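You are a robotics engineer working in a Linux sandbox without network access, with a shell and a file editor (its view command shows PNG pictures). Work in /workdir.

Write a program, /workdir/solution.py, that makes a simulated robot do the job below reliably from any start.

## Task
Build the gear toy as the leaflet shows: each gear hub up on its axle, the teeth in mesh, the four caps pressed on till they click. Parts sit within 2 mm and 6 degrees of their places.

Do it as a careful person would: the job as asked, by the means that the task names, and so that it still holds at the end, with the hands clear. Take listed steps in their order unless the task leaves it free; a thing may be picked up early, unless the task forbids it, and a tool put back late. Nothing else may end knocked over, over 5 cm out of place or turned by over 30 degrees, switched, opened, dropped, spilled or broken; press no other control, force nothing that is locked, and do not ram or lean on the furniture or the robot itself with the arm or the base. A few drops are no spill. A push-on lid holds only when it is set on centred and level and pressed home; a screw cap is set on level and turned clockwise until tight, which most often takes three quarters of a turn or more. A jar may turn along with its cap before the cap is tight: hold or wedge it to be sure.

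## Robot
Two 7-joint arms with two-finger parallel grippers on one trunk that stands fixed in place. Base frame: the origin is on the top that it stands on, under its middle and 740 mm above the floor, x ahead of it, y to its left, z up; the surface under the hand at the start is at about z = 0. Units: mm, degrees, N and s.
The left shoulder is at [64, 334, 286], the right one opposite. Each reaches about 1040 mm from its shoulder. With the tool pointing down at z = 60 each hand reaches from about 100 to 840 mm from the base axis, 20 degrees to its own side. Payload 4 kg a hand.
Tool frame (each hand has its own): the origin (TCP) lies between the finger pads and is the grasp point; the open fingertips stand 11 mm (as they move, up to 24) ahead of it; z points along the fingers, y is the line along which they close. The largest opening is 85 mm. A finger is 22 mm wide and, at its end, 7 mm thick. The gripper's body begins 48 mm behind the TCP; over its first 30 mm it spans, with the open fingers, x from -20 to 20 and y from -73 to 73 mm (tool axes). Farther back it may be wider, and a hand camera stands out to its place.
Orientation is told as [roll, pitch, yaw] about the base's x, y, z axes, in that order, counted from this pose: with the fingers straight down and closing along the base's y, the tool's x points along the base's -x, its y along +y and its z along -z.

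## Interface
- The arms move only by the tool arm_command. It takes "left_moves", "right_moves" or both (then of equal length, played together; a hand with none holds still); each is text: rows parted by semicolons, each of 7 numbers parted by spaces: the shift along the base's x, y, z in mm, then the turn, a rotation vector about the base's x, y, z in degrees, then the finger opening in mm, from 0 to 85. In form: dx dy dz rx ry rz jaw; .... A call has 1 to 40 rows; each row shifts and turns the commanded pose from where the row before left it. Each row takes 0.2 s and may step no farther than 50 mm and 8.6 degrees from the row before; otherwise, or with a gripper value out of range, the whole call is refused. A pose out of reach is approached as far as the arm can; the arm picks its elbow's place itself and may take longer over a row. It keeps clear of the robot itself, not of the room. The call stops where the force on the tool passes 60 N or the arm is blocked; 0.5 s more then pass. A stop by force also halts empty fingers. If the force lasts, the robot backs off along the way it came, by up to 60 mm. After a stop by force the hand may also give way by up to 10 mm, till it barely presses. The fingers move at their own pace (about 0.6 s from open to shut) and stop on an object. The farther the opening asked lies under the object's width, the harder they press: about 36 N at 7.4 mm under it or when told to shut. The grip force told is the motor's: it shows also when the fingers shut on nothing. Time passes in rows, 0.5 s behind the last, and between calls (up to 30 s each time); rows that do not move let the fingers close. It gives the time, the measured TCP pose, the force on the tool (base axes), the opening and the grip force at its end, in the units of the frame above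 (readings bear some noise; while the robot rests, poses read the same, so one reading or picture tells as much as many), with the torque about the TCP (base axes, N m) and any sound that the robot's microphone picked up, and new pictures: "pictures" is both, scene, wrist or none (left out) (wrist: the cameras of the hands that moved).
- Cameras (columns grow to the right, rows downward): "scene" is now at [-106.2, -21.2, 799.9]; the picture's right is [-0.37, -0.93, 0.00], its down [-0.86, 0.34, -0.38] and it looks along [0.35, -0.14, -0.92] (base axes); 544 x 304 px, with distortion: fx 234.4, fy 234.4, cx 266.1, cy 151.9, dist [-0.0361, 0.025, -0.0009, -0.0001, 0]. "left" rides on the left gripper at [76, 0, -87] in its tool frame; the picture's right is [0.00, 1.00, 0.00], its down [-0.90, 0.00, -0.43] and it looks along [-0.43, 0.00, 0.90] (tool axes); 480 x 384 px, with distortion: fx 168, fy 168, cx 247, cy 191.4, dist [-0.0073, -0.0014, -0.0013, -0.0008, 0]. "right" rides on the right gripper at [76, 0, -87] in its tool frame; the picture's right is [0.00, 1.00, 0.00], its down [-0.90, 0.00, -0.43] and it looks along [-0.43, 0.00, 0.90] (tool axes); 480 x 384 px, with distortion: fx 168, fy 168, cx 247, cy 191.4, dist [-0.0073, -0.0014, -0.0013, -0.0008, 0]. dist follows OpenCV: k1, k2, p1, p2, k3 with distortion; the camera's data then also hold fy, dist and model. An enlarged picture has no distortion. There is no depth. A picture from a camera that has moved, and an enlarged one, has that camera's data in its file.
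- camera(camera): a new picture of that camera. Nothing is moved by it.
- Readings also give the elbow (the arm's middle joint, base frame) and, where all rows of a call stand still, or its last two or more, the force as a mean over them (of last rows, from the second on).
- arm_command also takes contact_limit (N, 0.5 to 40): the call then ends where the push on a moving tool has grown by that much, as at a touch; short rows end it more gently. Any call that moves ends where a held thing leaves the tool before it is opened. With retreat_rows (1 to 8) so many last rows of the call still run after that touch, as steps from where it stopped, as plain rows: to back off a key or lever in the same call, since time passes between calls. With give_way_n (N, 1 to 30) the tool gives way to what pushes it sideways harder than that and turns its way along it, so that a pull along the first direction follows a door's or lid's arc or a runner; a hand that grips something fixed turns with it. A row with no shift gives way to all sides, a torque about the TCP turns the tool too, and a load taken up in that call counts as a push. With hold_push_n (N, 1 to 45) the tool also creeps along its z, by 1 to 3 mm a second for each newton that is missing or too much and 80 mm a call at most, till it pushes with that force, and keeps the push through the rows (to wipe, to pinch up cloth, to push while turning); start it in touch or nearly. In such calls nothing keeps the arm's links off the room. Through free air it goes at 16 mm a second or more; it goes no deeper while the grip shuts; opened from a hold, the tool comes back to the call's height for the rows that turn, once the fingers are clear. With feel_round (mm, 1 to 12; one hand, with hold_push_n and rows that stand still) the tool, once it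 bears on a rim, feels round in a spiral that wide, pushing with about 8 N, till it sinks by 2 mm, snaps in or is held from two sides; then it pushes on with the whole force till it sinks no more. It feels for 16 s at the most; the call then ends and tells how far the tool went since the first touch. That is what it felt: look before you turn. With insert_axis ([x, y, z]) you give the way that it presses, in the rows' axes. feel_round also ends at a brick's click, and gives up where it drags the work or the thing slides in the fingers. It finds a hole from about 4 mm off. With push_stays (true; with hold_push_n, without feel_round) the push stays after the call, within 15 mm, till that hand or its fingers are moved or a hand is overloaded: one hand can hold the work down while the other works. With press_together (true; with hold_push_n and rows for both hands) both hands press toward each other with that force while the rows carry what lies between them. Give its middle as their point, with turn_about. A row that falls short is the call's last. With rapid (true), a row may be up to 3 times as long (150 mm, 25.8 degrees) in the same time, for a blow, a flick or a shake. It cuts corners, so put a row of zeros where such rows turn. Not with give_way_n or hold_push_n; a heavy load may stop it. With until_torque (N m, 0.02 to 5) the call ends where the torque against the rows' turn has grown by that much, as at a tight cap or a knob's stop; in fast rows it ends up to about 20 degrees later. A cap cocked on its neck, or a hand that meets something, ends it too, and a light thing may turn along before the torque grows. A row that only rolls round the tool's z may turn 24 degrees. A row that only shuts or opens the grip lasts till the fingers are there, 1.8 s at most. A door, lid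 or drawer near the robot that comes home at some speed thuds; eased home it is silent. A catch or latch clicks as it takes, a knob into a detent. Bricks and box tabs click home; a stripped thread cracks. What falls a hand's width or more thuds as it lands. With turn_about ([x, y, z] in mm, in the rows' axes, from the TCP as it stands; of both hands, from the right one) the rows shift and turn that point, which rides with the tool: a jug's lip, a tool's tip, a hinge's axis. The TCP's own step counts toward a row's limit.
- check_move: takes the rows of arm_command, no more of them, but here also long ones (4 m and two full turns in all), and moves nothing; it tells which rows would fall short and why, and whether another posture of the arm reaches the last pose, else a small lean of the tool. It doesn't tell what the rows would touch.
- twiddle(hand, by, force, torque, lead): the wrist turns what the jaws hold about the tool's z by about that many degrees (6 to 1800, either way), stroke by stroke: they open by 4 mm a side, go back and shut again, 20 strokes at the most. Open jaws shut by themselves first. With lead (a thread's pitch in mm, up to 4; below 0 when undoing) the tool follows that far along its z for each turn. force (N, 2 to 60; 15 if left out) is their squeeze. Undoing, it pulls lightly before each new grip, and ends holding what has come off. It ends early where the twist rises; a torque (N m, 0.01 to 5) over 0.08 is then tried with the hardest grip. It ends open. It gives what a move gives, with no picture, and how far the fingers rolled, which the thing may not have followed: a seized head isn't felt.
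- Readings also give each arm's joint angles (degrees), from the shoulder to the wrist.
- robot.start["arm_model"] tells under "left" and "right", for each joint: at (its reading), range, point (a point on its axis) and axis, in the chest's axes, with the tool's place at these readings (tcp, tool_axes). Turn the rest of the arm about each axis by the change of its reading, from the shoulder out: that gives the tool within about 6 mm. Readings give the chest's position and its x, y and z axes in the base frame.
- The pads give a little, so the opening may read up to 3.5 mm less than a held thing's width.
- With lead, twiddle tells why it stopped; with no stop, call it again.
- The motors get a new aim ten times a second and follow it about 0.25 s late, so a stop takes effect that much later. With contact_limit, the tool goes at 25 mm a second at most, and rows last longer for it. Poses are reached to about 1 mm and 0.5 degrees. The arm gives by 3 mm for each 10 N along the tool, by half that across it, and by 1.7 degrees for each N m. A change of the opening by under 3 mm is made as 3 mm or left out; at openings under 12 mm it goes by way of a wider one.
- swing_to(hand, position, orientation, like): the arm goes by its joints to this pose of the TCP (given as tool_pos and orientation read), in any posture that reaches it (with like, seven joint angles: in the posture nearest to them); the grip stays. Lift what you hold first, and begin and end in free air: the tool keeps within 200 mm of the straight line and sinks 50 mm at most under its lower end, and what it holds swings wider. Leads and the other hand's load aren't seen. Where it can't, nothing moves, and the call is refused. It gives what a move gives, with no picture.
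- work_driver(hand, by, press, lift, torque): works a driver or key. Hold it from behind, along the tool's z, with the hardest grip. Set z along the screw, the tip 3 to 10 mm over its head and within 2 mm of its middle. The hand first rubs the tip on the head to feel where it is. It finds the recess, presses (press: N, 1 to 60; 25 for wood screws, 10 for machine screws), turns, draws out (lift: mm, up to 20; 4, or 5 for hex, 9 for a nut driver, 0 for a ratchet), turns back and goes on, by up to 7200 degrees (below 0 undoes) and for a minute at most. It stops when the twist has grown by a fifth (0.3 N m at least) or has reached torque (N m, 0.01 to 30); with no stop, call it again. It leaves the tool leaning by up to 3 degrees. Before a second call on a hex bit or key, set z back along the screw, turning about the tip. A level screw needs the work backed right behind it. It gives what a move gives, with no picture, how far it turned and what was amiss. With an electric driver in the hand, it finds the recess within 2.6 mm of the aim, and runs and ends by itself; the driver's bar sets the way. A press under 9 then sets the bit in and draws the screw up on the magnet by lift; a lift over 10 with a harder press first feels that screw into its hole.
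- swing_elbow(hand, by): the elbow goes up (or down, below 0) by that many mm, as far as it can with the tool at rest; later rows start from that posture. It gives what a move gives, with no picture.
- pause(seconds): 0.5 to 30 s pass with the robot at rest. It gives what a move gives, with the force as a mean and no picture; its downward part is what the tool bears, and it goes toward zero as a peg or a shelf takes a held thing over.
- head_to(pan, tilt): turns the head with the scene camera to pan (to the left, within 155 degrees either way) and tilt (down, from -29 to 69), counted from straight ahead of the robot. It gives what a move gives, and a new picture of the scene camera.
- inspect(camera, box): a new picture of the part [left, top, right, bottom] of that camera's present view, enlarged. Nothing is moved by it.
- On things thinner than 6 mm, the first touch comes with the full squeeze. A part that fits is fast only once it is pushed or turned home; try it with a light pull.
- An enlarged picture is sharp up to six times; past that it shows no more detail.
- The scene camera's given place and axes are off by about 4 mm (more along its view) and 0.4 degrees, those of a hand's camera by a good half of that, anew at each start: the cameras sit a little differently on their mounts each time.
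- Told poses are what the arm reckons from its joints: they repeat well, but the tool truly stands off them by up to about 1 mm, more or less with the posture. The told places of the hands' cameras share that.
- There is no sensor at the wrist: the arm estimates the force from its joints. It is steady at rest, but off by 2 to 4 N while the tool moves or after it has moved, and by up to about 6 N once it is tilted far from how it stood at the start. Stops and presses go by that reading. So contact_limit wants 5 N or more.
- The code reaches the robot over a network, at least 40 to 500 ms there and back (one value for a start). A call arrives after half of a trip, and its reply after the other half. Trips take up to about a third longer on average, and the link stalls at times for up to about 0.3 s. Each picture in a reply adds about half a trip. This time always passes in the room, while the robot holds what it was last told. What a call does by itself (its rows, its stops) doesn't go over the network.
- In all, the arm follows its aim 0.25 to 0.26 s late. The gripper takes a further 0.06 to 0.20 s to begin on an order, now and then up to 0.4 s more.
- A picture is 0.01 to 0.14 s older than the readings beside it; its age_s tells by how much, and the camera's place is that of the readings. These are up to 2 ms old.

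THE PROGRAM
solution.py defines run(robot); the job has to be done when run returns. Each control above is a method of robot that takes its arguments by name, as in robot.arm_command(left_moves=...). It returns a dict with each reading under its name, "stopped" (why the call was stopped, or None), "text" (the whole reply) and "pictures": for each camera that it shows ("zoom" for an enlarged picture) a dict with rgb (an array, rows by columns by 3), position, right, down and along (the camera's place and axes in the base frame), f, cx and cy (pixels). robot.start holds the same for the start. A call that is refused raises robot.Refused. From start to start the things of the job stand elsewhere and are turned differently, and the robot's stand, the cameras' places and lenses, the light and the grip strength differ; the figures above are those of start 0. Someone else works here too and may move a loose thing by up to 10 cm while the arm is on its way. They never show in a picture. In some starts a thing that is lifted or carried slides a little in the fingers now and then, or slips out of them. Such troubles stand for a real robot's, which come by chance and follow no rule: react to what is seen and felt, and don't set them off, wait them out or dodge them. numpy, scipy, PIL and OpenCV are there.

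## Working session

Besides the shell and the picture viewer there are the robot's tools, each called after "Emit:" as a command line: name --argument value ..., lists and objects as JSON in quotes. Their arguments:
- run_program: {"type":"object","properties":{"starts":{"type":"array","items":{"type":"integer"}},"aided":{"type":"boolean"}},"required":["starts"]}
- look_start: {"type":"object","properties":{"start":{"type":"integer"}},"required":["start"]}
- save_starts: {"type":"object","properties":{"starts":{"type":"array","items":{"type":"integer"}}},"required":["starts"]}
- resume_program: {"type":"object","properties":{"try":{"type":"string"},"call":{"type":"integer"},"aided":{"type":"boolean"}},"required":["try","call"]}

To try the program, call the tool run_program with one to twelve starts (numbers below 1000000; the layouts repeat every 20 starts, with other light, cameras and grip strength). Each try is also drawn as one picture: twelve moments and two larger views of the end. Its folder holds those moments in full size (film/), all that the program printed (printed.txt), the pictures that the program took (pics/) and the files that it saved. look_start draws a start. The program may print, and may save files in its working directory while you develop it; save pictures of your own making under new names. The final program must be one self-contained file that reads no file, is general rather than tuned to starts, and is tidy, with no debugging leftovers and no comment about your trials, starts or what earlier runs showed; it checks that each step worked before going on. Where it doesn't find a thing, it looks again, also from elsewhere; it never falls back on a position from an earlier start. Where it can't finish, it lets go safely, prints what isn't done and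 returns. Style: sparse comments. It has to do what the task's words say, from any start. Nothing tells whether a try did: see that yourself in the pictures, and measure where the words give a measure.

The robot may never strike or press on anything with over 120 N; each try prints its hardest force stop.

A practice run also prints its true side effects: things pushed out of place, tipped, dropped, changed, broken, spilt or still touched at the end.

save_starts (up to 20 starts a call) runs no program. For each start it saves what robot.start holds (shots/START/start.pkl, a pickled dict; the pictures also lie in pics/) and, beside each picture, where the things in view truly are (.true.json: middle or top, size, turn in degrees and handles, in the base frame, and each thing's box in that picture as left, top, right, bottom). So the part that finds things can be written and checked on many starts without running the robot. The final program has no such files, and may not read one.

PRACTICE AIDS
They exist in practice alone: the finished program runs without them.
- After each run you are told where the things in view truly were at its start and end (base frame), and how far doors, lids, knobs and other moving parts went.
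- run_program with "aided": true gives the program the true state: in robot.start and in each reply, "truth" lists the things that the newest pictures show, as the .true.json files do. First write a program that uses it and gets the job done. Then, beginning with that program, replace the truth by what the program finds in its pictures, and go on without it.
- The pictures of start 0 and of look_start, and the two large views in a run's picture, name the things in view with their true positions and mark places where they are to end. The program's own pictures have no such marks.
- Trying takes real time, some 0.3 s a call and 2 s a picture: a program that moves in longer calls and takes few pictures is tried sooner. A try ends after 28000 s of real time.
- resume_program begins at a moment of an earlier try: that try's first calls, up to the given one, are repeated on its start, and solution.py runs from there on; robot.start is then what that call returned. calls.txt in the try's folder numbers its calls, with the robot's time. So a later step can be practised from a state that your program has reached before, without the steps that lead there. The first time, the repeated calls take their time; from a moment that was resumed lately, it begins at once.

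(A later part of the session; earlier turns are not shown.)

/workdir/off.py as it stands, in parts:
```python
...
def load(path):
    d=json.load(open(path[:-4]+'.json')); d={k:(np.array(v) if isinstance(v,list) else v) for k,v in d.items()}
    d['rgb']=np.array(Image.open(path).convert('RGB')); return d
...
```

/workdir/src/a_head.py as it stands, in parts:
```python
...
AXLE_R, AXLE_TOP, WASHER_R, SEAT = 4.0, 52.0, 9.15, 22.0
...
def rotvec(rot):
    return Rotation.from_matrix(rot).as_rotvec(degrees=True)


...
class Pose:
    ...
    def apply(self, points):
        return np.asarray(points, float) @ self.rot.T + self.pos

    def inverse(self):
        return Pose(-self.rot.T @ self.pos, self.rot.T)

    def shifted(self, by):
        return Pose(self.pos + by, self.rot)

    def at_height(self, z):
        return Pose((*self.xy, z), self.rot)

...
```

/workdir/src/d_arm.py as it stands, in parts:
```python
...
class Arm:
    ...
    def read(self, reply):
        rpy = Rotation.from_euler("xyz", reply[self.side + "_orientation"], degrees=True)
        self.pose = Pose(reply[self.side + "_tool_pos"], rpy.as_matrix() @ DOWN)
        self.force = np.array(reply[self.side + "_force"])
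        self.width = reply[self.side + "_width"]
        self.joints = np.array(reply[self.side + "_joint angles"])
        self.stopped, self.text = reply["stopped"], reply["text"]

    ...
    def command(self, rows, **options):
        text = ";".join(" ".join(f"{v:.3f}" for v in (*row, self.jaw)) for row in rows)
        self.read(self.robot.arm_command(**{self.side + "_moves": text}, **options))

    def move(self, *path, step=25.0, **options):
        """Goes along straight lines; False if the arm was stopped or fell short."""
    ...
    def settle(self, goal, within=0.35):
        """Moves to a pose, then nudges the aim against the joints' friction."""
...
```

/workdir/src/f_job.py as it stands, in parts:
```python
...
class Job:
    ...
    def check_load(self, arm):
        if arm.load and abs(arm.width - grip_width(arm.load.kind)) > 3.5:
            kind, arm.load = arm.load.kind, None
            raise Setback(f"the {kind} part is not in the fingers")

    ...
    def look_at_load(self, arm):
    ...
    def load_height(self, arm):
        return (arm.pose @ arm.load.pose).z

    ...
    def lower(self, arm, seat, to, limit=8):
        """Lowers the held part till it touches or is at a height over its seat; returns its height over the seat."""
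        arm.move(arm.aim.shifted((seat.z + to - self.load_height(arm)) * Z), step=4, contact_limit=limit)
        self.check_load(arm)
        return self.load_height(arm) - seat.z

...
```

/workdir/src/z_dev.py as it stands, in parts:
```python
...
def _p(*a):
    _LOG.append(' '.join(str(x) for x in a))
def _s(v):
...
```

```bash
cd /workdir && cat src/f_job.py
```

```text
Grasp = namedtuple("Grasp", "cost arm hold direct")
Seating = namedtuple("Seating", "cost tool look")
BOARD_FREE = (15, 15, 1.5, 0.15, 0.15, 6)


def hold_on(kind, yaw, lean=0.0):
    """The tool's pose relative to an upright part that it holds."""
    tool = tool_pose((0, 0, 0), yaw, lean)
    slope = np.sin(np.radians(lean))
    lowest = 2.5 if kind == "cap" else PLATE + 2
    tips = turn(Z, yaw) @ (-8 * slope, 0, lowest + 11 * abs(slope))
    return tool.shifted(tips - TIP * tool.rot[:, 2])


def opening_for(kind):
    return grip_width(kind) + 18


def region(pose, radius, top=25.0):
    return pose.apply(drum(radius, 0, top))


class Job:
    def __init__(self, robot):
        self.robot = robot
        self.arms = [Arm(robot, side) for side in ("left", "right")]
        self.room = Room(self.arms)
        self.scene = None

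    # Getting about

    def travel(self, arm, goal):
        if arm.pose.distance(goal) < 60 and np.linalg.norm(rotvec(goal.rot @ arm.pose.rot.T)) < 12:
            if arm.move(goal):
                return
        for _, route in zip(range(4), self.room.routes(arm, goal)):
            start = arm.pose
            if all(arm.swing(stop) for stop in route) and arm.move(goal):
                return
            self.check_load(arm)
            if arm.stopped or arm.pose.distance(start) > 1:
                break
        raise Setback(f"the {arm.side} arm found no way")

    def rise(self, arm, z):
        if arm.pose.z < z - 2 and not arm.move(arm.aim.at_height(z)):
            self.check_load(arm)
            raise Setback(f"the {arm.side} hand could not rise")

    def park(self, arm):
        spot = arm.shoulder + turn(Z, 35 * arm.outward) @ (420, 0, 0)
        goal = arm.upright((*spot[:2], 340), 180 + 90 * arm.outward)
        if arm.pose.distance(goal) > 5:
            self.rise(arm, 110 if self.room.leaflet else 345)
            self.travel(arm, goal)

    def make_way_for(self, arm):
        self.park(self.arms[arm is self.arms[0]])

    def check_load(self, arm):
        if arm.load and abs(arm.width - grip_width(arm.load.kind)) > 3.5:
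            kind, arm.load = arm.load.kind, None
            raise Setback(f"the {kind} part is not in the fingers")

    # Looking

    def board_region(self, margin=8.0):
        return self.room.board.apply(box((*(-BOARD_HALF - margin), BOARD_TOP), (*(BOARD_HALF + margin), 40)))

    def fit_board(self, views, guess, freedom=BOARD_FREE, reaches=(10, 6, 3, 1.5, 1, 0.7)):
        return fit(views, board_model(self.room.gears, self.room.caps), guess, freedom, reaches)

    def scene_board(self):
        view = self.scene.zoom(box((30, -330, 0), (560, 330, 0)))
        score, guess = find_board(view, (-40, -440), (640, 440))
        found = self.fit_board([view], guess)
        if score < 0.8 or found.share < 0.4:
            raise Setback("the board is not to be seen")
        return found.pose

    def survey(self):
        """Finds the leaflet, the board and the loose parts from above."""
        room = self.room
        for arm in self.arms:
            self.park(arm)
        whole = self.robot.head_to(pan=0, tilt=65)["pictures"]["scene"]
        self.scene = self.scene or Camera(self.robot, "scene", whole)
        room.leaflet = self.scene_leaflet()
        room.board = self.scene_board()
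        if not all(arm.calibrated for arm in self.arms):
            self.calibrate_all()
        views = [self.scene.zoom(box((x - 200, y - 290, 0), (x + 200, y + 290, 0))) for x in (90, 430) for y in (-240, 240)]
        self.take_stock(views)

    def scene_leaflet(self):
        score, leaflet = find_leaflet(self.scene.zoom(box((330, -400, 0), (640, 400, 0))), (250, -450), (700, 450))
        if score < 0.55:
            raise Setback("the leaflet is not to be seen")
        return leaflet

    def take_stock(self, views):
        room, found = self.room, []
        for view in views:
            view.screens += [room.leaflet_solid(), *(s for part in room.fitted() for s in part_solids(part))]
            view.screens += [room.board.apply(drum(WASHER_R, SEAT, AXLE_TOP, xy)) for xy in AXLES.values()]
            plan = Plan(view, 8, (-100, -560), (660, 560))
            found += [(c, f) for c in COLOURS if c not in room.gears for f in find_gears(view, plan, c)]
            found += [("cap", f) for f in find_caps(view, plan)]
        room.loose = []
        for kind, f in sorted(found, key=lambda item: (item[0] == "cap", -item[1].share)):
            apart = all(f.pose.distance(p.pose) > part_radius(p.kind) + 5 for p in room.loose)
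            wanted = sum(p.kind == kind for p in room.loose) < (4 - len(room.caps) if kind == "cap" else 1)
            if apart and wanted:
                room.loose.append(Part(kind, f.pose))
        room.half_width = max([470, *(abs(p.pose.pos[1]) + 85 for p in room.loose)])

    def look_at_board(self, arm, screens=(), freedom=BOARD_FREE):
        view = arm.zoom(self.board_region(), screens)
        found = self.fit_board([view], self.room.board, freedom)
        if found.share < 0.7:
            xy = self.room.board.xy
            wide = arm.zoom(self.board_region(110), screens)
            self.room.board = self.fit_board([wide], find_board(wide, xy - 260, xy + 260)[1], freedom).pose
            view = arm.zoom(self.board_region(), screens)
            found = self.fit_board([view], self.room.board, freedom)
        if found.share < 0.6:
            raise Setback("the board is not where it was")
        self.room.board = Pose.level(found.pose.xy, 0, found.pose.yaw)
        return found

    def board_views(self, arm):
        """Tool poses that see the board from well apart sides."""
        options = []
        for yaw in range(0, 360, 15):
            for back in (60, 20, 100):
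                pose = tool_pose(self.room.board.pos + turn(Z, yaw) @ (-back, 0, 125), yaw)
                if arm.reaches(pose, 8) and self.room.tall_gap(arm.spheres(pose, arm.width)) > 12:
                    options.append(pose)
                    break
        options.sort(key=lambda pose: arm.posture(pose).roll)
        if len(options) < 3:
            raise Setback(f"the {arm.side} hand gets no view of the board")
        spare = max(len(options) - 13, 0) // 2
        return [options[i] for i in (spare, len(options) // 2, -1 - spare)][::-int(arm.outward)]

    def calibrate(self, arm):
        """Finds how the hand's camera truly sits, from views of the board."""
        self.make_way_for(arm)
        arm.camera.error, matches = Pose(), []
        for pose in self.board_views(arm):
            self.travel(arm, pose)
            matches += self.look_at_board(arm, freedom=(15, 15, 8, 0.6, 0.6, 6)).matches

        def residuals(x):
            board = Pose.level(x[6:8], 0, x[8])
            for m in matches:
                m.view.pose = m.view.told @ nudged(Pose(), x[:6])
            return np.concatenate([*(misses(m, board) for m in matches), x[:3] / 4, x[3:6] / 0.4])

        guess = np.r_[np.zeros(6), self.room.board.xy, self.room.board.yaw]
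        result = least_squares(residuals, guess, loss="soft_l1", f_scale=0.5, x_scale=np.r_[1, 1, 1, .2, .2, .2, 1, 1, .2])
        if np.percentile(np.abs(result.fun), 75) > 1.5 or np.abs(result.x[:3]).max() > 10:
            raise Setback("the views of the board disagree")
        arm.camera.error, arm.calibrated = nudged(Pose(), result.x[:6]), True
        self.room.board = Pose.level(result.x[6:8], 0, result.x[8])
        self.park(arm)

    def calibrate_all(self):
        for arm in self.arms:
            if not arm.calibrated:
                self.calibrate(arm)
        seen, camera = self.scene_board(), self.scene.whole.pose
        if seen.distance(self.room.board) < 25:
            self.scene.error = Pose(camera.rot.T @ (self.room.board.pos - seen.pos))
            self.room.leaflet = self.scene_leaflet()

    def spot(self, arm, part, reach):
        """Looks for a loose part within reach mm of where it was."""
        room, xy = self.room, part.pose.xy
        screens = [room.leaflet_solid(), *(s for p in room.fitted() for s in part_solids(p))]
        screens += [room.board.apply(drum(WASHER_R, SEAT, AXLE_TOP, axle)) for axle in AXLES.values()]
        reach += part_radius(part.kind)
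        view = arm.zoom(region(part.pose, reach), screens)
        plan = Plan(view, 8, xy - reach - 20, xy + reach + 20)
        fits = find_caps(view, plan) if part.kind == "cap" else find_gears(view, plan, part.kind)
        fits = [f for f in fits if f.share > 0.7]
        if not fits:
            raise Setback(f"the {part.kind} part is not where it was")
        return self.update(part, min(fits, key=lambda f: f.pose.distance(part.pose)).pose)

    def update(self, part, pose):
        moved = Part(part.kind, pose)
        self.room.loose = [p for p in self.room.loose if p is not part and p.pose.distance(pose) > 12] + [moved]
        return moved

    def measure(self, arm, part, earlier=()):
        view = arm.zoom(region(part.pose, part_radius(part.kind) + 6, 20))
        if part.kind == "cap":
            return fit_cap([*earlier, view], part.pose, 1.5, (3, 2, 1.2, 0.8, 0.5))
        return fit_gear(view, part.kind, part.pose, 4, (9, 9, 2, 1, 1, 9))

    # Planning

    def seatings(self, arm, kind, colour, hold):
        """Ways to bring a held part onto its axle, with the pose to look at the axle from; the best first."""
        room, options = self.room, []
        level = CAP_SEAT if kind == "cap" else SEAT
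        for yaw in [0] if kind == "red" else range(0, 360, 15):
            seat = room.board @ axle_pose(colour, level, yaw)
            tool = seat @ hold
            above = tool.shifted((CARRY - level) * Z)
            if not (arm.reaches(tool, 5) and arm.reaches(above, 5) and arm.reaches(tool.turned(15)) and arm.reaches(tool.turned(-15))):
                continue
            gap = room.gap(arm, tool, grip_width(kind) + 10, seat.xy)
            front = unit(tool.rot[:, 0] * (1, 1, 0))
            for aside in (0, 50, -50) if gap > 2 else ():
                look = above.shifted(turn(Z, aside) @ front * -(part_radius(kind) + 24))
                if arm.reaches(look, 3) and room.tall_gap(arm.spheres(look, grip_width(kind))) > 4:
                    cost = abs(aside) / 10 - min(gap, 12) + abs(arm.posture(tool).roll - 180) / 60
                    if kind in COLOURS[1:]:
                        mate = room.board @ axle_pose(COLOURS[COLOURS.index(kind) - 1])
                        cost -= 6 * min(front @ unit(mate.pos - seat.pos), 0.3)
                    options.append(Seating(cost, tool, look))
                    break
        return sorted(options, key=lambda option: option.cost)

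    def grasps(self, part, colour, arms, leans=(0, 8, 16, 24, 32)):
        """Ways to pick up a part, the best first; direct ones take it straight to its axle."""
        options = []
        for arm in arms:
            across = -part.pose.pos[1] * arm.outward
            if across > 280:
                continue
            can_seat = cache(lambda yaw: bool(self.seatings(arm, part.kind, colour, hold_on(part.kind, yaw))))
            for lean in leans:
                count = len(options)
                for yaw, sign in ((y, s) for y in range(0, 360, 10) for s in ((1, -1) if lean else (1,))):
                    hold = hold_on(part.kind, yaw, sign * lean)
                    tool = part.pose @ hold
                    if not (arm.reaches(tool, 5) and arm.reaches(tool.shifted(HOVER * Z), 5)):
                        continue
                    gap = self.room.gap(arm, tool, opening_for(part.kind), part.pose.xy)
                    if gap > 2:
                        direct = lean == 0 and can_seat(yaw if part.kind == "red" else 0)
                        cost = lean + 40 * (not direct) - min(gap, 12) + max(across, 0) / 25
                        cost += abs(arm.posture(tool).roll - 180) / 60 + 3 * (arm.pose.z > 300)
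                        options.append(Grasp(cost, arm, hold, direct))
                if len(options) > count + 4:
                    break
        return sorted(options, key=lambda option: option.cost)

    def free_spot(self, arm, colour):
        """Where to set the held part down so that a hand can take it straight to its axle."""
        kind, hold = arm.load.kind, arm.load.pose.inverse()
        here = arm.pose @ arm.load.pose
        spots = [np.array([x, y]) for x in range(130, 480, 30) for y in range(-270, 271, 30)]
        for xy in sorted(spots, key=lambda xy: np.linalg.norm(xy - here.xy)):
            body = np.array([[*xy, 10, part_radius(kind) + 28]])
            if min(self.room.tall_gap(body), self.room.low_gap(body, xy + 15)) < 0:
                continue
            for spin in sorted(range(-180, 180, 30), key=abs):
                rest = Pose.level(xy, 0, here.yaw + spin)
                tool = rest @ hold
                if (arm.reaches(tool, 5) and arm.reaches(tool.shifted(HOVER * Z), 5)
                        and self.room.gap(arm, tool, opening_for(kind), xy) > 8):
                    if any(g.direct for g in self.grasps(Part(kind, rest), colour, self.arms, (0,))[:1]):
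                        return rest
                    break
        raise Setback("there is no free spot")

    # Handling

    def pick(self, part, colour):
        """Takes a loose part and lifts it; returns how."""
        for _ in range(4):
            grasp = next(iter(self.grasps(part, colour, self.arms)), None)
            if not grasp:
                raise Setback(f"no hand gets at the {part.kind} part")
            arm, planned = grasp.arm, part.pose
            self.make_way_for(arm)
            self.travel(arm, (part.pose @ grasp.hold).shifted(HOVER * Z))
            arm.grip(opening_for(part.kind))
            part = self.spot(arm, part, 110)
            if part.pose.distance(planned) < 15 and (part.kind != "red" or abs(wrap(part.pose.yaw - planned.yaw)) < 10):
                break
        else:
            raise Setback(f"the {part.kind} part keeps moving")
        tool = (planned @ grasp.hold).shifted(part.pose.at_height(0).pos - planned.pos)
        views = []
        for height in (42, 0):
            goal = tool.shifted(height * Z)
            if not arm.move(goal.at_height(arm.aim.z)) or not arm.move(goal, contact_limit=8):
                raise Setback("the hand met something on its way down")
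            found = self.measure(arm, part, views)
            views = [m.view for m in found.matches]
            if found.share < 0.55 or np.linalg.norm(found.pose.xy - part.pose.xy) > 4:
                raise Setback(f"the {part.kind} part is not where it was")
            tool = tool.shifted(np.r_[found.pose.xy - part.pose.xy, 0])
            part = self.update(part, found.pose)
        arm.grip(grip_width(part.kind) - 9)
        inside = arm.pose.inverse() @ part.pose
        arm.load = Part(part.kind, inside.shifted(-inside.pos[1] * Y))
        self.check_load(arm)
        self.room.loose = [p for p in self.room.loose if p is not part]
        self.rise(arm, arm.aim.z + CARRY)
        return grasp

    def let_go(self, arm, gap=10):
        width, arm.load = grip_width(arm.load.kind), None
        for opening in (width - 2, width + 2, width + gap):
            arm.grip(opening)
        self.rise(arm, max(arm.aim.z + 55, 105))

    def set_down(self, arm, colour):
        rest, kind = self.free_spot(arm, colour), arm.load.kind
        self.travel(arm, (rest @ arm.load.pose.inverse()).shifted(CARRY * Z))
        self.look_at_load(arm)
        tool = rest @ arm.load.pose.inverse()
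        arm.move(tool.shifted(-3 * Z), contact_limit=6)
        self.check_load(arm)
        self.room.loose.append(Part(kind, rest))
        self.let_go(arm, 18)
        return self.room.loose[-1]

    def look_at_load(self, arm):
        self.check_load(arm)
        kind, guess = arm.load.kind, arm.pose @ arm.load.pose
        view = arm.zoom(region(guess, part_radius(kind) + 7, 20))
        if kind == "cap":
            found = fit([view], cap_model(EITHER_WAY), guess, (3, 1, 0.1, 0.1, 0.1, 0.1), (3, 2, 1.2, 0.8, 0.5), arm.pose.rot)
        else:
            found = fit([view], gear_model(kind), guess, (3, 1, 3, 1, 8, 3), (3, 2, 1.2, 0.8, 0.6), arm.pose.rot)
        if found.share > 0.6:
            arm.load = Part(kind, arm.pose.inverse() @ found.pose)
        return found

    def load_height(self, arm):
        return (arm.pose @ arm.load.pose).z

    def aim_at_axle(self, arm, colour):
        """Carries the held part beside its axle, looks, and returns the pose in which it would be seated."""
        room, kind = self.room, arm.load.kind
        for _ in range(4):
            hold, planned = arm.load.pose.inverse(), room.board
            seating = next(iter(self.seatings(arm, kind, colour, hold)), None)
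            if not seating:
                return None
            self.travel(arm, seating.look)
            self.look_at_load(arm)
            screens = part_solids(Part(kind, arm.pose @ arm.load.pose))
            wide = self.look_at_board(arm, screens)
            if room.board.distance(planned) < 8 and abs(wrap(room.board.yaw - planned.yaw)) < 6:
                break
        else:
            raise Setback("the board keeps moving")
        view = arm.zoom(region(room.board @ axle_pose(colour), 20 if kind in ("cap", "red") else 62, 30), screens)
        found = self.fit_board([wide.matches[0].view, view], wide.pose, reaches=(1.5, 1, 0.6))
        if found.share < 0.6:
            raise Setback("the board is not where it was")
        board = found.pose
        seat = board @ axle_pose(colour, CAP_SEAT if kind == "cap" else SEAT)
        yaw = (arm.pose @ arm.load.pose).yaw
        if kind == "red":
            yaw = board.yaw
        elif kind != "cap":
            yaw += wrap(self.meshing_yaw(view, board, colour) - yaw, 360 / TEETH[colour])
        return Pose.level((board @ axle_pose(colour, AXLE_TOP)).xy, seat.z, yaw)

    def meshing_yaw(self, view, board, colour):
        mate = COLOURS[COLOURS.index(colour) - 1]
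        pose = board @ axle_pose(mate, SEAT, self.room.gears[mate])
        covers = [board.apply(drum(AXLE_R, SEAT, AXLE_TOP, xy)) for xy in AXLES.values()]
        found = fit([view], gear_model(mate, True, covers), pose, (0.3, 0.3, 0.3, 0.1, 0.1, 6), (2, 1.2, 0.8, 0.6),
                    start=tooth_search(view, mate, pose, 0, covers))
        line = board.yaw + bearing(np.subtract(AXLES[colour], AXLES[mate]))
        return line + 180 - (180 - TEETH[mate] * (line - (found.pose if found.share > 0.5 else pose).yaw)) / TEETH[colour]

    def lower(self, arm, seat, to, limit=8):
        """Lowers the held part till it touches or is at a height over its seat; returns its height over the seat."""
        arm.move(arm.aim.shifted((seat.z + to - self.load_height(arm)) * Z), step=4, contact_limit=limit)
        self.check_load(arm)
        return self.load_height(arm) - seat.z

    def thread(self, arm, seat):
        """Brings the held part's hole over the axle's end; False if it stands on the axle instead."""
        tool, top = seat @ arm.load.pose.inverse(), AXLE_TOP - seat.z
        if not (arm.move(tool.at_height(arm.aim.z), contact_limit=15) and arm.settle(tool.shifted((top + 3) * Z))):
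            self.check_load(arm)
            return False
        return self.lower(arm, seat, top - 5) < top - 2.5

    def seat_gear(self, arm, seat, colour):
        height = self.lower(arm, seat, -0.5)
        for step in (0.15, -0.3, 0.45, -0.6, 0.8):
            if height < 2.5:
                break
            arm.move(arm.aim.shifted(1.5 * Z))
            arm.move(self.spun(arm, step * 360 / TEETH[colour]))
            height = self.lower(arm, seat, -0.5)
        if height >= 2.5:
            return False
        self.room.gears[colour] = wrap((arm.pose @ arm.load.pose).yaw - self.room.board.yaw)
        self.let_go(arm)
        return True

    def spun(self, arm, degrees):
        """The aim, turned about the held part's axis."""
        return (arm.aim @ arm.load.pose).turned(degrees) @ arm.load.pose.inverse()

    def seat_cap(self, arm, seat, colour):
        for limit in (10, 18, 28, 40):
            self.lower(arm, seat, -4 - 0.4 * limit, limit)
            if "snap" in arm.text:
                self.lower(arm, seat, -4, 12)
                break
        self.room.caps.add(colour)
        self.let_go(arm, 6)
        return True

    def inspect_axle(self, arm, colour):
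        room = self.room
        seat = room.board @ axle_pose(colour, SEAT, room.gears[colour])
        view = arm.zoom(region(seat, tip_radius(colour) + 5, 38))
        covers = [drum(CAP_R, CAP_SEAT, CAP_SEAT + CAP_TOP, seat.xy)]
        gear = fit_gear(view, colour, seat, 2, (2, 2, 4, 1, 1, 9), True, covers)
        cap = None
        if colour in room.caps:
            cap = fit([view], cap_model(EITHER_WAY), gear.pose.shifted((CAP_SEAT - SEAT) * Z), (0.2, 0.2, 3, 0.1, 0.1, 0.1), (2, 1.2, 0.8))
        room.gears[colour] = wrap(gear.pose.yaw - room.board.yaw)
        return gear, cap

    def fit_part(self, kind, colour):
        parts = [p for p in self.room.loose if p.kind == kind]
        if not parts:
            raise Setback(f"no {kind} part is to be seen")
        part = min(parts, key=lambda p: p.pose.distance(self.room.board @ axle_pose(colour)))
        finish = self.seat_cap if kind == "cap" else self.seat_gear
        for _ in range(4):
            grasp = self.pick(part, colour)
            arm = grasp.arm
            for _ in range(2 * grasp.direct):
                seat = self.aim_at_axle(arm, colour)
                if seat and self.thread(arm, seat) and finish(arm, seat, colour):
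                    return self.inspect_axle(arm, colour)
                self.rise(arm, arm.aim.z + CARRY - self.load_height(arm))
            part = self.set_down(arm, colour)
        raise Setback(f"the {kind} part does not get onto its axle")

    def todo(self):
        room = self.room
        return [(c, c) for c in COLOURS if c not in room.gears] + [("cap", c) for c in COLOURS if c not in room.caps]

    def clear_hands(self):
        for arm in self.arms:
            if arm.load:
                self.check_load(arm)
                self.rise(arm, arm.aim.z + CARRY - self.load_height(arm))
                self.set_down(arm, self.todo()[0][1])

    def build(self):
        for _ in range(4):
            try:
                self.clear_hands()
                self.survey()
                while self.todo():
                    self.fit_part(*self.todo()[0])
                break
            except Setback as setback:
                print("Setback:", setback)
                for arm in self.arms:
                    if arm.pose.z < 200:
                        arm.zoom(region(arm.pose.at_height(0), 130))
        for arm in self.arms:
            self.park(arm)
        print("left to do", self.todo())


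def run(robot):
    Job(robot).build()
```

```bash
cd /workdir && cat src/z_dev.py; cat ed.py tv.py off.py truth.py mont.py mk.sh; ls runs
```

```text
# ---- development only ----
import time as _time, traceback as _tb
np.set_printoptions(precision=2, suppress=True, linewidth=200)
_LOG = []
def _p(*a):
    _LOG.append(' '.join(str(x) for x in a))
def _s(v):
    if isinstance(v, Pose): return f'[{v.pos[0]:.2f} {v.pos[1]:.2f} {v.pos[2]:.2f} y{v.yaw:.1f} r{rotvec(v.rot @ turn(Z, -v.yaw) @ (DOWN @ turn(Z, 180) if v.rot[2,2] < 0 else np.eye(3)))[:2] if v.rot[2,2] > 0 else round(180 - v.tilt, 1)}]'
    if isinstance(v, Fit): return f'Fit({_s(v.pose)} {v.share:.2f} n{sum(m.tried for m in v.matches)})'
    if isinstance(v, Part): return f'{v.kind}{_s(v.pose)}'
    if isinstance(v, Arm): return v.side
    if isinstance(v, View): return 'view'
    if isinstance(v, Grasp): return f'Grasp({v.cost:.0f} {v.arm.side} {_s(v.hold)} {v.direct})'
    if isinstance(v, (list, tuple)): return '(' + ','.join(_s(x) for x in v[:8]) + ')'
    if isinstance(v, np.ndarray): return str(v) if v.size < 9 else 'arr'
    if isinstance(v, float): return f'{v:.2f}'
    return str(v)
_depth = [0]; _calls = [0]
def _trace(cls, name, after=None, args=True):
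    f = getattr(cls, name)
    def g(self, *a, **k):
        _p(' ' * _depth[0] + f'#{_calls[0]} >', name, *([_s(x) for x in a] if args else []))
        n = len(_LOG); _depth[0] += 1
        try: r = f(self, *a, **k)
        except Setback as e:
            _p(' ' * _depth[0] + '! ' + str(e)); raise
        finally: _depth[0] -= 1
        out = ('= ' + _s(r) if r is not None else '') + (' ' + after(self, *a) if after else '')
        if len(_LOG) == n: _LOG[-1] += ' ' + out
        elif out: _p(' ' * _depth[0] + '<', name, out)
        return r
    setattr(cls, name, g)
for _n in [n for n in vars(Job) if n[0] != '_']:
    if _n in ('check_load', 'board_region', 'seatings', 'grasps', 'make_way_for', 'rise', 'load_height', 'update', 'park', 'board_views', 'holds', 'screens', 'todo', 'seat_of', 'spun', 'fit_board', 'calibrate_all', 'clear_hands'): continue
    _trace(Job, _n, {'calibrate': lambda s, a: f'{a.camera.error.pos} {rotvec(a.camera.error.rot)}',
                     'take_stock': lambda s, *v: ' '.join(_s(p) for p in s.room.loose),
                     'look_at_load': lambda s, a, *r: _s(a.load),
                     'pick': lambda s, *r: ' '.join(_s(a.load) for a in s.arms if a.load),
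                     'lower': lambda s, a, *r: f'F{a.force} {_s(a.pose)}'}.get(_n))
class _Robot:
    def __init__(s, r): s._r = r; s.start = r.start; s.Refused = r.Refused
    def __getattr__(s, n):
        f = getattr(s._r, n)
        def g(**k):
            _calls[0] += 1
            try: r = f(**k)
            except s.Refused as e:
                _p(' ' * _depth[0] + f'#{_calls[0]} REFUSED', n, k if n == 'swing_to' else '', e); raise
            extra = [l for l in r['text'].split('\n') if l.strip() and 'joints allow' not in l and not l.startswith(('left_', 'right_', 't:', 'chest', 'head'))]
            if n != 'inspect' and (extra or r['stopped']): _p(' ' * _depth[0] + f'#{_calls[0]} t{r.get("t")}', n, 'STOP' if r['stopped'] else '', ' | '.join(extra).replace('the force on the tool changed by as much as was asked; the commanded pose now lies on the row\'s line, as far along as the tool got', 'contact')[:400])
            if n == 'swing_to':
                d = np.array(r[k['hand'] + '_joint angles']) - k['like']
                if np.abs(d).max() > 8: _p('   posture off', d, np.array(k['like']))
            s.t = r.get('t', getattr(s, 't', 0)) if 't' in r else s.__dict__.get('t', 0)
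            return r
        return g
    t = 0
_run = run
def run(robot):
    r = _Robot(robot)
    try: _run(r)
    except BaseException as e:
        _p(_tb.format_exc()); print(_tb.format_exc()[-600:])
    finally:
        open('trace.txt', 'w').write('\n'.join(_LOG) + '\n')
        print('calls', _calls[0], 'time', r.t, 'cpu', round(_time.process_time()))
def sub(fn,*pairs):
    s=open(fn).read()
    for a,b in pairs:
        assert s.count(a)==1,(fn,s.count(a),a)
        s=s.replace(a,b)
    open(fn,'w').write(s)
def between(fn,a,b,new):
    s=open(fn).read(); assert s.count(a)==1,(s.count(a),a); i=s.index(a); j=s.index(b,i+1) if b else len(s)
    open(fn,'w').write(s[:i]+new+s[j:])
import glob,time,re,sys
exec(open('src/a_head.py').read()+open('src/b_see.py').read())
from off import load
from truth import truth
from PIL import Image
def draw(view,fits,model=None):
    im=view.image.astype('u1').copy()
    for f in fits:
        for m in f.matches:
            if m.view is view:
                for u,e in zip(view.project(f.pose.apply(m.points)),misses(m,f.pose)): cv2.circle(im,tuple(np.round(u).astype(int)),0,(255,0,255) if abs(e)<1.2 else (0,255,255),-1)
    return im
def sheet(ims,cols,out='pics/a.png',s=1):
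    w=max(i.shape[1] for i in ims);h=max(i.shape[0] for i in ims)
    M=Image.new('RGB',(w*cols,h*((len(ims)+cols-1)//cols)))
    for k,i in enumerate(ims): M.paste(Image.fromarray(i),(k%cols*w,k//cols*h))
    M.resize((int(M.width*s),int(M.height*s))).save(out)
import numpy as np, cv2, pickle, json
from PIL import Image
from scipy import ndimage as ndi
def load(path):
    d=json.load(open(path[:-4]+'.json')); d={k:(np.array(v) if isinstance(v,list) else v) for k,v in d.items()}
    d['rgb']=np.array(Image.open(path).convert('RGB')); return d
def proj(p,P):
    q=(np.asarray(P,float)-p['position'])@np.array([p['right'],p['down'],p['along']]).T
    return q[...,:2]/q[...,2:]*p['f']+[p['cx'],p['cy']]
def back(p,uv,z):
    uv=np.asarray(uv,float); d=((uv[...,:1]-p['cx'])*p['right']+(uv[...,1:]-p['cy'])*p['down'])/p['f']+p['along']
    return p['position']+d*(z-p['position'][2])/d[...,2:]
def samp(img,uv):
    return cv2.remap(img,uv[...,0].astype('f4'),uv[...,1].astype('f4'),cv2.INTER_LINEAR)
import json,glob,pickle
def truth(s):
    out=[]
    for c in ['scene','left','right']:
        for t in json.load(open(f'shots/{s}/pics/000_{c}.true.json'))['things']:
            if not any(o['name']==t['name'] and o['centre']==t['centre'] for o in out): out.append(t)
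    return out
if __name__=='__main__':
  for s in range(20):
    d=pickle.load(open(f'shots/{s}/start.pkl','rb'))
    print('==',s,d['left_tool_pos'],d['right_tool_pos'],d['head pan, tilt'],d['pictures']['scene']['position'], d['pictures']['scene']['f'], d['pictures']['left']['f'])
    print('  '+'; '.join(f"{t['name']} {[int(x) for x in t['centre']]} {[int(x) for x in t['size']] if t['name'] not in('axle cap',) else ''} y{int(t['yaw'])}"+(f" tilt{t['tilt']}" if t['tilt'] else '') for t in truth(s)))
import sys
from PIL import Image, ImageDraw
def mont(files,out,cols=3,scale=1):
    ims=[Image.open(f).convert('RGB') for f in files]
    w=int(max(i.width for i in ims)*scale);h=int(max(i.height for i in ims)*scale)
    M=Image.new('RGB',(w*cols,h*((len(ims)+cols-1)//cols)))
    for k,i in enumerate(ims):
        i=i.resize((int(i.width*scale),int(i.height*scale)),Image.LANCZOS)
        ImageDraw.Draw(i).text((2,2),'/'.join(files[k].split('/')[-3::2]),fill=(255,0,255))
        M.paste(i,(k%cols*w,k//cols*h))
    M.save(out)
if __name__=='__main__':
    mont(sys.argv[4:],sys.argv[1],int(sys.argv[2]),float(sys.argv[3]))
#!/bin/bash
cd /workdir; cat src/a_head.py src/b_see.py > solution.py; printf '\n\n' >> solution.py; cat src/d_arm.py src/e_room.py src/f_job.py >> solution.py
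[ "$1" = final ] || cat src/z_dev.py >> solution.py
python3 -c "exec(open('solution.py').read())"
002_start1
003_start0
004_start0
005_start0
006_start0
007_start0
007_start12
007_start13
007_start14
007_start18
007_start5
008_start17
009_start17
010_start1
010_start2
010_start3
010_start4
010_start6
010_start7
```

```bash
cd /workdir && ls runs/010_start3 runs/010_start3/film; wc runs/010_start*/trace.txt; head -c 7000 runs/010_start3/trace.txt; tail -5 runs/010_start3/printed.txt
```

```text
runs/010_start3:
calls.txt
film
film.png
pics
printed.txt
solution.py
trace.txt

runs/010_start3/film:
00_0s.png
01_58s.png
02_108s.png
03_176s.png
04_247s.png
05_348s.png
06_467s.png
07_643s.png
08_817s.png
09_1007s.png
10_1177s.png
11_1337s.png
   472   5661  34762 runs/010_start1/trace.txt
   846   9957  61991 runs/010_start2/trace.txt
   666   7708  48488 runs/010_start3/trace.txt
   376   4411  27751 runs/010_start4/trace.txt
   252   3118  19370 runs/010_start6/trace.txt
   638   7335  45143 runs/010_start7/trace.txt
  3250  38190 237505 total
#0 > build
 #0 > survey
  #1 > travel left [404.04 570.80 340.00 y125.0 r0.0] 
  #4 > travel right [404.04 -571.00 340.00 y-125.0 r0.0] 
  #7 > scene_leaflet = [472.00 33.00 0.00 y0.0 r[0. 0.]]
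  #8 > scene_board = [213.28 -37.82 -0.49 y124.7 r[-0.   -0.02]]
  #9 > calibrate left
   #9 > travel left [265.24 -7.82 124.51 y30.0 r0.0] 
   #12 > look_at_board left = Fit([214.39 -39.01 2.75 y124.4 r[-0.22  0.46]] 1.00 n288)
   #13 > travel left [243.28 -89.78 124.51 y-60.0 r0.0] 
   #15 > look_at_board left = Fit([218.23 -40.32 3.40 y124.4 r[0.28 0.13]] 0.99 n297)
   #16 > travel left [155.33 -53.34 124.51 y-165.0 r0.0] 
   #18 > look_at_board left = Fit([216.13 -43.58 2.78 y124.4 r[ 0.26 -0.38]] 1.00 n292)
   #19 > travel left [404.04 570.80 340.00 y125.0 r0.0] 
  < calibrate  [2.62 0.71 2.57] [ 0.41 -0.03 -0.06]
  #21 > calibrate right
   #21 > travel right [267.65 -71.18 125.00 y-30.0 r0.0] 
   #23 > look_at_board right = Fit([213.08 -39.58 -2.44 y124.4 r[-0.1  0.3]] 0.98 n299)
   #24 > travel right [245.69 10.78 125.00 y60.0 r0.0] 
   #26 > look_at_board right = Fit([211.21 -43.64 -2.89 y124.5 r[-0.2   0.27]] 1.00 n261)
   #27 > travel right [163.73 -11.18 125.00 y150.0 r0.0] 
   #29 > look_at_board right = Fit([215.58 -45.30 -3.12 y124.4 r[-0.02 -0.05]] 1.00 n295)
   #30 > travel right [404.04 -571.00 340.00 y-125.0 r0.0] 
  < calibrate  [ 1.74 -0.52 -3.65] [ 0.12  0.03 -0.06]
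  #32 > scene_board = [213.29 -37.81 -0.51 y124.7 r[-0.   -0.02]]
  #33 > scene_leaflet = [478.00 24.00 0.00 y0.0 r[0. 0.]]
  #38 > take_stock (view,view,view,view)  yellow[257.11 -231.29 0.36 y-11.7 r[-0.03 -0.04]] green[272.35 216.15 0.48 y-10.4 r[ 0.04 -0.06]] blue[399.25 94.35 0.72 y-8.6 r[ 0.02 -0.09]] red[379.48 -196.29 1.13 y177.8 r[-0.03 -0.13]] cap[410.94 -9.77 -0.41 y-0.0 r[ 0.   -0.01]] cap[460.73 -261.66 -0.40 y-0.0 r[ 0.   -0.01]] cap[142.42 128.56 -0.11 y0.0 r[ 0. -0.]] cap[171.82 169.48 -0.11 y0.0 r[ 0. -0.]]
 #38 > fit_part red red
  #38 > pick red[379.48 -196.29 1.13 y177.8 r[-0.03 -0.13]] red
   #38 > travel right [379.41 -196.27 123.13 y7.8 r0.1]
   posture off [-10.98   0.15 -10.9   -0.24   0.    -0.02   0.1 ] [  5.48  -1.05   0.   101.44  -0.    79.62 -89.6 ]
   #42 > spot right red[379.48 -196.29 1.13 y177.8 r[-0.03 -0.13]] 110 = red[380.69 -197.17 2.59 y177.5 r[ 0.02 -0.01]]
   #45 > measure right red[380.69 -197.17 2.59 y177.5 r[ 0.02 -0.01]] () = Fit([380.04 -197.81 1.18 y177.5 r[ 0.1  -0.16]] 1.00 n235)
   #48 > measure right red[380.04 -197.81 1.18 y177.5 r[ 0.1  -0.16]] (view) = Fit([379.67 -197.66 0.80 y177.5 r[ 0.12 -0.17]] 1.00 n184)
  < pick = Grasp(-9 right [0.00 0.00 32.00 y-170.0 r0.0] True) red[-0.20 0.00 30.99 y-169.5 r0.2]
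  #51 > aim_at_axle right red
   #51 > travel right [211.22 -46.56 98.99 y-45.0 r0.2] 
   #53 > look_at_load right = Fit([210.76 -47.38 68.09 y124.4 r[ 0.01 -0.02]] 0.99 n173) red[0.72 -0.40 31.44 y-169.3 r0.2]
   #54 > look_at_board right (arr,arr,arr) = Fit([214.50 -42.32 0.74 y124.4 r[-0.08 -0.  ]] 0.91 n119)
  < aim_at_axle = [253.75 -89.28 26.47 y124.3 r[0. 0.]]
  #56 > thread right [253.75 -89.28 26.47 y124.3 r[0. 0.]]
   #64 > lower right [253.75 -89.28 26.47 y124.3 r[0. 0.]] 20.53 = 19.39 F[ 0.2 -0.3  1.6] [253.10 -88.50 77.30 y-44.8 r0.2]
  < thread = True
  #65 > seat_gear right [253.75 -89.28 26.47 y124.3 r[0. 0.]] red
   #65 > lower right [253.75 -89.28 26.47 y124.3 r[0. 0.]] -0.50 = -0.81 F[1.3 2.2 1.1] [253.00 -88.90 57.10 y-44.8 r0.2]
   #66 > let_go right 
  < seat_gear = True
  #70 > inspect_axle right red = (Fit([252.96 -89.83 23.09 y122.0 r[-0.16 -0.21]] 1.00 n225),None)
 < fit_part = (Fit([252.96 -89.83 23.09 y122.0 r[-0.16 -0.21]] 1.00 n225),None)
 #71 > fit_part yellow yellow
  #71 > pick yellow[257.11 -231.29 0.36 y-11.7 r[-0.03 -0.04]] yellow
   #71 > travel right [404.04 -571.00 340.00 y-125.0 r0.0] 
   #74 > travel left [257.09 -231.27 122.36 y-71.7 r0.1] 
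   #77 > spot left yellow[257.11 -231.29 0.36 y-11.7 r[-0.03 -0.04]] 110 = yellow[258.30 -231.41 1.19 y-12.0 r[ 0.01 -0.03]]
   #80 > measure left yellow[258.30 -231.41 1.19 y-12.0 r[ 0.01 -0.03]] () = Fit([258.04 -231.03 0.91 y-12.1 r[-0.13 -0.18]] 1.00 n163)
   #83 > measure left yellow[258.04 -231.03 0.91 y-12.1 r[-0.13 -0.18]] (view) = Fit([257.63 -230.55 0.64 y-12.0 r[-0.18 -0.1 ]] 1.00 n140)
  < pick = Grasp(0 left [0.00 0.00 32.00 y-60.0 r0.0] True) yellow[-0.42 0.00 31.66 y-59.8 r0.3]
  #86 > aim_at_axle left yellow
   #86 > travel left [163.78 -48.10 99.66 y-25.4 r0.3] 
   #88 > look_at_load left = Fit([163.40 -47.79 66.83 y33.3 r[ 0.1  -0.53]] 1.00 n96) yellow[-1.19 -0.16 32.51 y-58.6 r0.8]
   #89 > look_at_board left (arr,arr) = Fit([215.15 -41.54 0.64 y124.2 r[ 0.02 -0.06]] 0.89 n222)
   #91 > meshing_yaw view [215.13 -41.58 0.39 y124.1 r[-0.01 -0.21]] yellow = 380.16
  < aim_at_axle = [205.53 -67.04 22.36 y20.2 r[0. 0.]]
  #91 > thread left [205.53 -67.04 22.36 y20.2 r[0. 0.]]
   #99 > lower left [205.53 -67.04 22.36 y20.2 r[0. 0.]] 24.64
    #100 t221.4 arm_command STOP stopped in row 3 (left hand): contact
   < lower = 29.44 F[-1.2  1.4  1.5] [207.30 -68.10 84.30 y-38.5 r0.6]
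  < thread = False
  #101 > aim_at_axle left yellow
   #101 > travel left [164.87 -48.58 100.50 y-24.4 r0.8] 
   #103 > look_at_load left = Fit([164.40 -49.07 67.77 y34.2 r[-0.14  0.27]] 1.00 n94) yellow[-1.27 -0.09 32.43 y-58.6 r0.5]
   #104 > look_at_board left (arr,arr) = Fit([215.03 -41.64 0.62 y124.1 r[ 0.   -0.07]] 0.91 n220)
   #106 > meshing_yaw view [214.99 -41.69 0.36 y124.1 r[-0.04 -0.21]] yellow = 380.13
  < aim_at_axle = [205.39 -67.14 22.34 y47.8 r[0. 0.]]
  #106 > thread left [205.39 -67.14 22.34 y47.8 r[0. 0.]]
   #111 > lower left [205.39 -67.14 22.34 y47.8 r[0. 0.]] 24.66
    #112 t238.0 arm_command STOP stopped in row 3 (left hand): contact
   < lower = 29.34 F[-0.3  1.7  0.8] [207.10 -67.50 84.10 y-10.8 r0.5]
  < thread = False
  #113 > set_down left yellow
   #113 > free_spot left yellow = [130.00 -120.00 0.00 y47.8 r[0. 0.]]
   #113 > travel left [131.48 -120.46 100.42 y-10.8 r0.5] 
   #115 > look_at_load left = Fit([131.12 -120.89 68.16 y47.9 r[-0.    0.33]] 1.00 n94) yellow[-1.47 -0.08 32.59 y-58.6 r0.3]
   #117 t247.2 arm_command STOP stopped in row 4 (left hand): contact
   #117 > let_go left 18 
  < set_down = yellow[130.00 -120.00 0.00 y47.8 r[0. 0.]]
  #121 > pick yellow[130.00 -120.00 0.00 y47.8 r[0. 0.]] yellow
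   #121 > travel left [130.00 -120.00 122.00 y-82.2 r0.0] 
   #124 > spot left yellow[130.00 -120.00 0.00 y47.8 r[0. 0.]] 110 = yellow[132.24 -120.19 1.10 y-7.9 r[ 0.01 -0.01]]
   #127 > measure left yellow[132.24 -120.19 1.10 y-7.9 r[ 0.01 -0.01]] () = Fit([132.06 -119.66 1.05 y-8.0 r[-0.15 -0.07]] 1.00 n164)
   #130 > measure left yellow[132.06 -119.66 1.05 y-8.0 r[-0.15 -0.07]] (view) = Fit([131.77 -119.57 0.78 y-8.0 r[-0.21 -0.1 ]] 1.00 n143)
  < pick = Grasp(-7 left [0.00 0.00 32.00 y-130.0 r0.0] True) yellow[0.31 0.00 31.62 y-74.1 r0.3]
  #133 > aim_at_axle left yellow
   #133 > travel left [163.37 -47.42 99.63 y-24.9 r0.3] 
   #135Setback: the yellow part does not get onto its axle
Setback: the yellow part does not get onto its axle
Setback: the yellow part does not get onto its axle
left to do [('yellow', 'yellow'), ('blue', 'blue'), ('green', 'green'), ('cap', 'red'), ('cap', 'yellow'), ('cap', 'blue'), ('cap', 'green')]
calls 780 time 1336.3 cpu 31
```

```bash
cd /workdir && cat shots/3/pics/000_scene.true.json | head -c 2500; echo; cat runs/010_start3/calls.txt | sed -n 84,104p | cut -c1-260; cat shots/3/pics/000_left.json
```

```text
{"time_s": 0.0, "things": [{"name": "gear board", "centre": [215.0, -42.0, 26.0], "size": [225.0, 120.0, 52.0], "yaw": 124.0, "tilt": 0, "foot_top_z": [0.0, 52.0], "box": [270, 172, 340, 222]}, {"name": "red gear", "centre": [381.0, -197.0, 17.0], "size": [72.0, 71.0, 33.0], "yaw": 177.0, "tilt": 0, "foot_top_z": [0.0, 33.0], "box": [343, 158, 361, 175]}, {"name": "yellow gear", "centre": [258.0, -231.0, 10.0], "size": [44.0, 45.0, 20.0], "yaw": 43.0, "tilt": 0, "foot_top_z": [0.0, 20.0], "box": [352, 192, 365, 205]}, {"name": "blue gear", "centre": [402.0, 95.0, 10.0], "size": [63.0, 63.0, 20.0], "yaw": 124.0, "tilt": 0, "foot_top_z":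 [0.0, 20.0], "box": [272, 138, 288, 152]}, {"name": "green gear", "centre": [275.0, 218.0, 10.0], "size": [54.0, 54.0, 20.0], "yaw": -123.0, "tilt": 0, "foot_top_z": [0.0, 20.0], "box": [234, 158, 248, 172]}, {"name": "axle cap", "centre": [144.0, 131.0, 9.0], "size": [17.0, 17.0, 17.0], "yaw": -167.0, "tilt": 0, "foot_top_z": [0.0, 17.0], "box": [250, 200, 255, 205]}, {"name": "axle cap", "centre": [174.0, 172.0, 9.0], "size": [17.0, 17.0, 17.0], "yaw": 0.0, "tilt": 0, "foot_top_z": [0.0, 17.0], "box": [241, 189, 246, 195]}, {"name": "axle cap", "centre": [412.0, -10.0, 9.0], "size": [17.0, 17.0, 17.0], "yaw": -68.0, "tilt": 0, "foot_top_z": [0.0, 17.0], "box": [303, 145, 308, 151]}, {"name": "axle cap", "centre": [461.0, -263.0, 9.0], "size": [17.0, 17.0, 17.0], "yaw": 134.0, "tilt": 0, "foot_top_z": [0.0, 17.0], "box": [368, 149, 374, 155]}, {"name": "leaflet", "centre": [573.0, 23.0, 133.0], "size": [420.0, 193.0, 265.0], "yaw": -90.0, "tilt": 0, "foot_top_z": [0.0, 265.0], "box": [252, 50, 379, 145]}, {"name": "top plate", "centre": [325.0, 485.0, 24.0], "size": [152.0, 132.0, 48.0], "yaw": -86.0, "tilt": 0, "foot_top_z": [0.0, 48.0], "box": [165, 125, 200, 155]}]}
84 196.2 s inspect
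85 198.7 s arm_command
86 200.4 s arm_command
87 204.1 s swing_to
88 205.4 s arm_command
89 205.8 s inspect
90 206.5 s inspect
91 207.2 s inspect
92 210.5 s arm_command
93 211.8 s arm_command
94 213.2 s arm_command
95 214.5 s arm_command
96 215.8 s arm_command
97 217.1 s arm_command
98 218.4 s arm_command
99 219.8 s arm_command
100 221.4 s arm_command
101 222.7 s arm_command
102 224.7 s swing_to
103 226.0 s arm_command
104 226.4 s inspect
{"position": [354.1, 165.2, 366.0], "right": [0.0006, 1.0, 0.0019], "down": [0.903, -0.0014, 0.4297], "along": [0.4297, 0.0014, -0.903], "f": 168.0, "cx": 247.0, "cy": 191.4, "fy": 168.0, "dist": [-0.0073, -0.0014, -0.0013, -0.0008, 0], "model": "radial", "age_s": 0.047}
```

```bash
cd /workdir && cat > src/y_exp.py <<'EOF'


def _thread(self, arm, seat):
    tool, top = seat @ arm.load.pose.inverse(), AXLE_TOP - seat.z
    goal = tool.shifted((top + 3) * Z)
    if not (arm.move(tool.at_height(arm.aim.z), contact_limit=15) and arm.settle(goal)):
        self.check_load(arm)
        return False
    def rel(): return tool.inverse().apply(arm.pose.pos)[:2], tool.rot.T @ rotvec(arm.pose.rot @ tool.rot.T)
    _p('EXP settled', *rel(), _s(arm.load))
    h = self.lower(arm, seat, top - 5)
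    _p('EXP lowered', round(h - top, 2), *rel(), arm.force)
    if h >= top - 2.5:
        arm.command([np.zeros(6)] * 2, hold_push_n=9, feel_round=4)
        arm.aim = arm.pose
        _p('EXP felt', round(self.load_height(arm), 2), *rel(), arm.force)
        self.look_at_load(arm)
        _p('EXP load', _s(arm.load))
    return self.load_height(arm) < AXLE_TOP - 2.5
Job.thread = _thread
_todo = Job.todo
Job.todo = lambda self: [t for t in _todo(self) if t[0] != 'cap']
EOF
cat > mk.sh <<'EOF'
#!/bin/bash
cd /workdir; cat src/a_head.py src/b_see.py > solution.py; printf '\n\n' >> solution.py; cat src/d_arm.py src/e_room.py src/f_job.py >> solution.py
[ "$1" = exp ] && cat src/y_exp.py >> solution.py
[ "$1" = final ] || cat src/z_dev.py >> solution.py
python3 -c "exec(open('solution.py').read())"
EOF
./mk.sh exp
```

```text
(no output)
```

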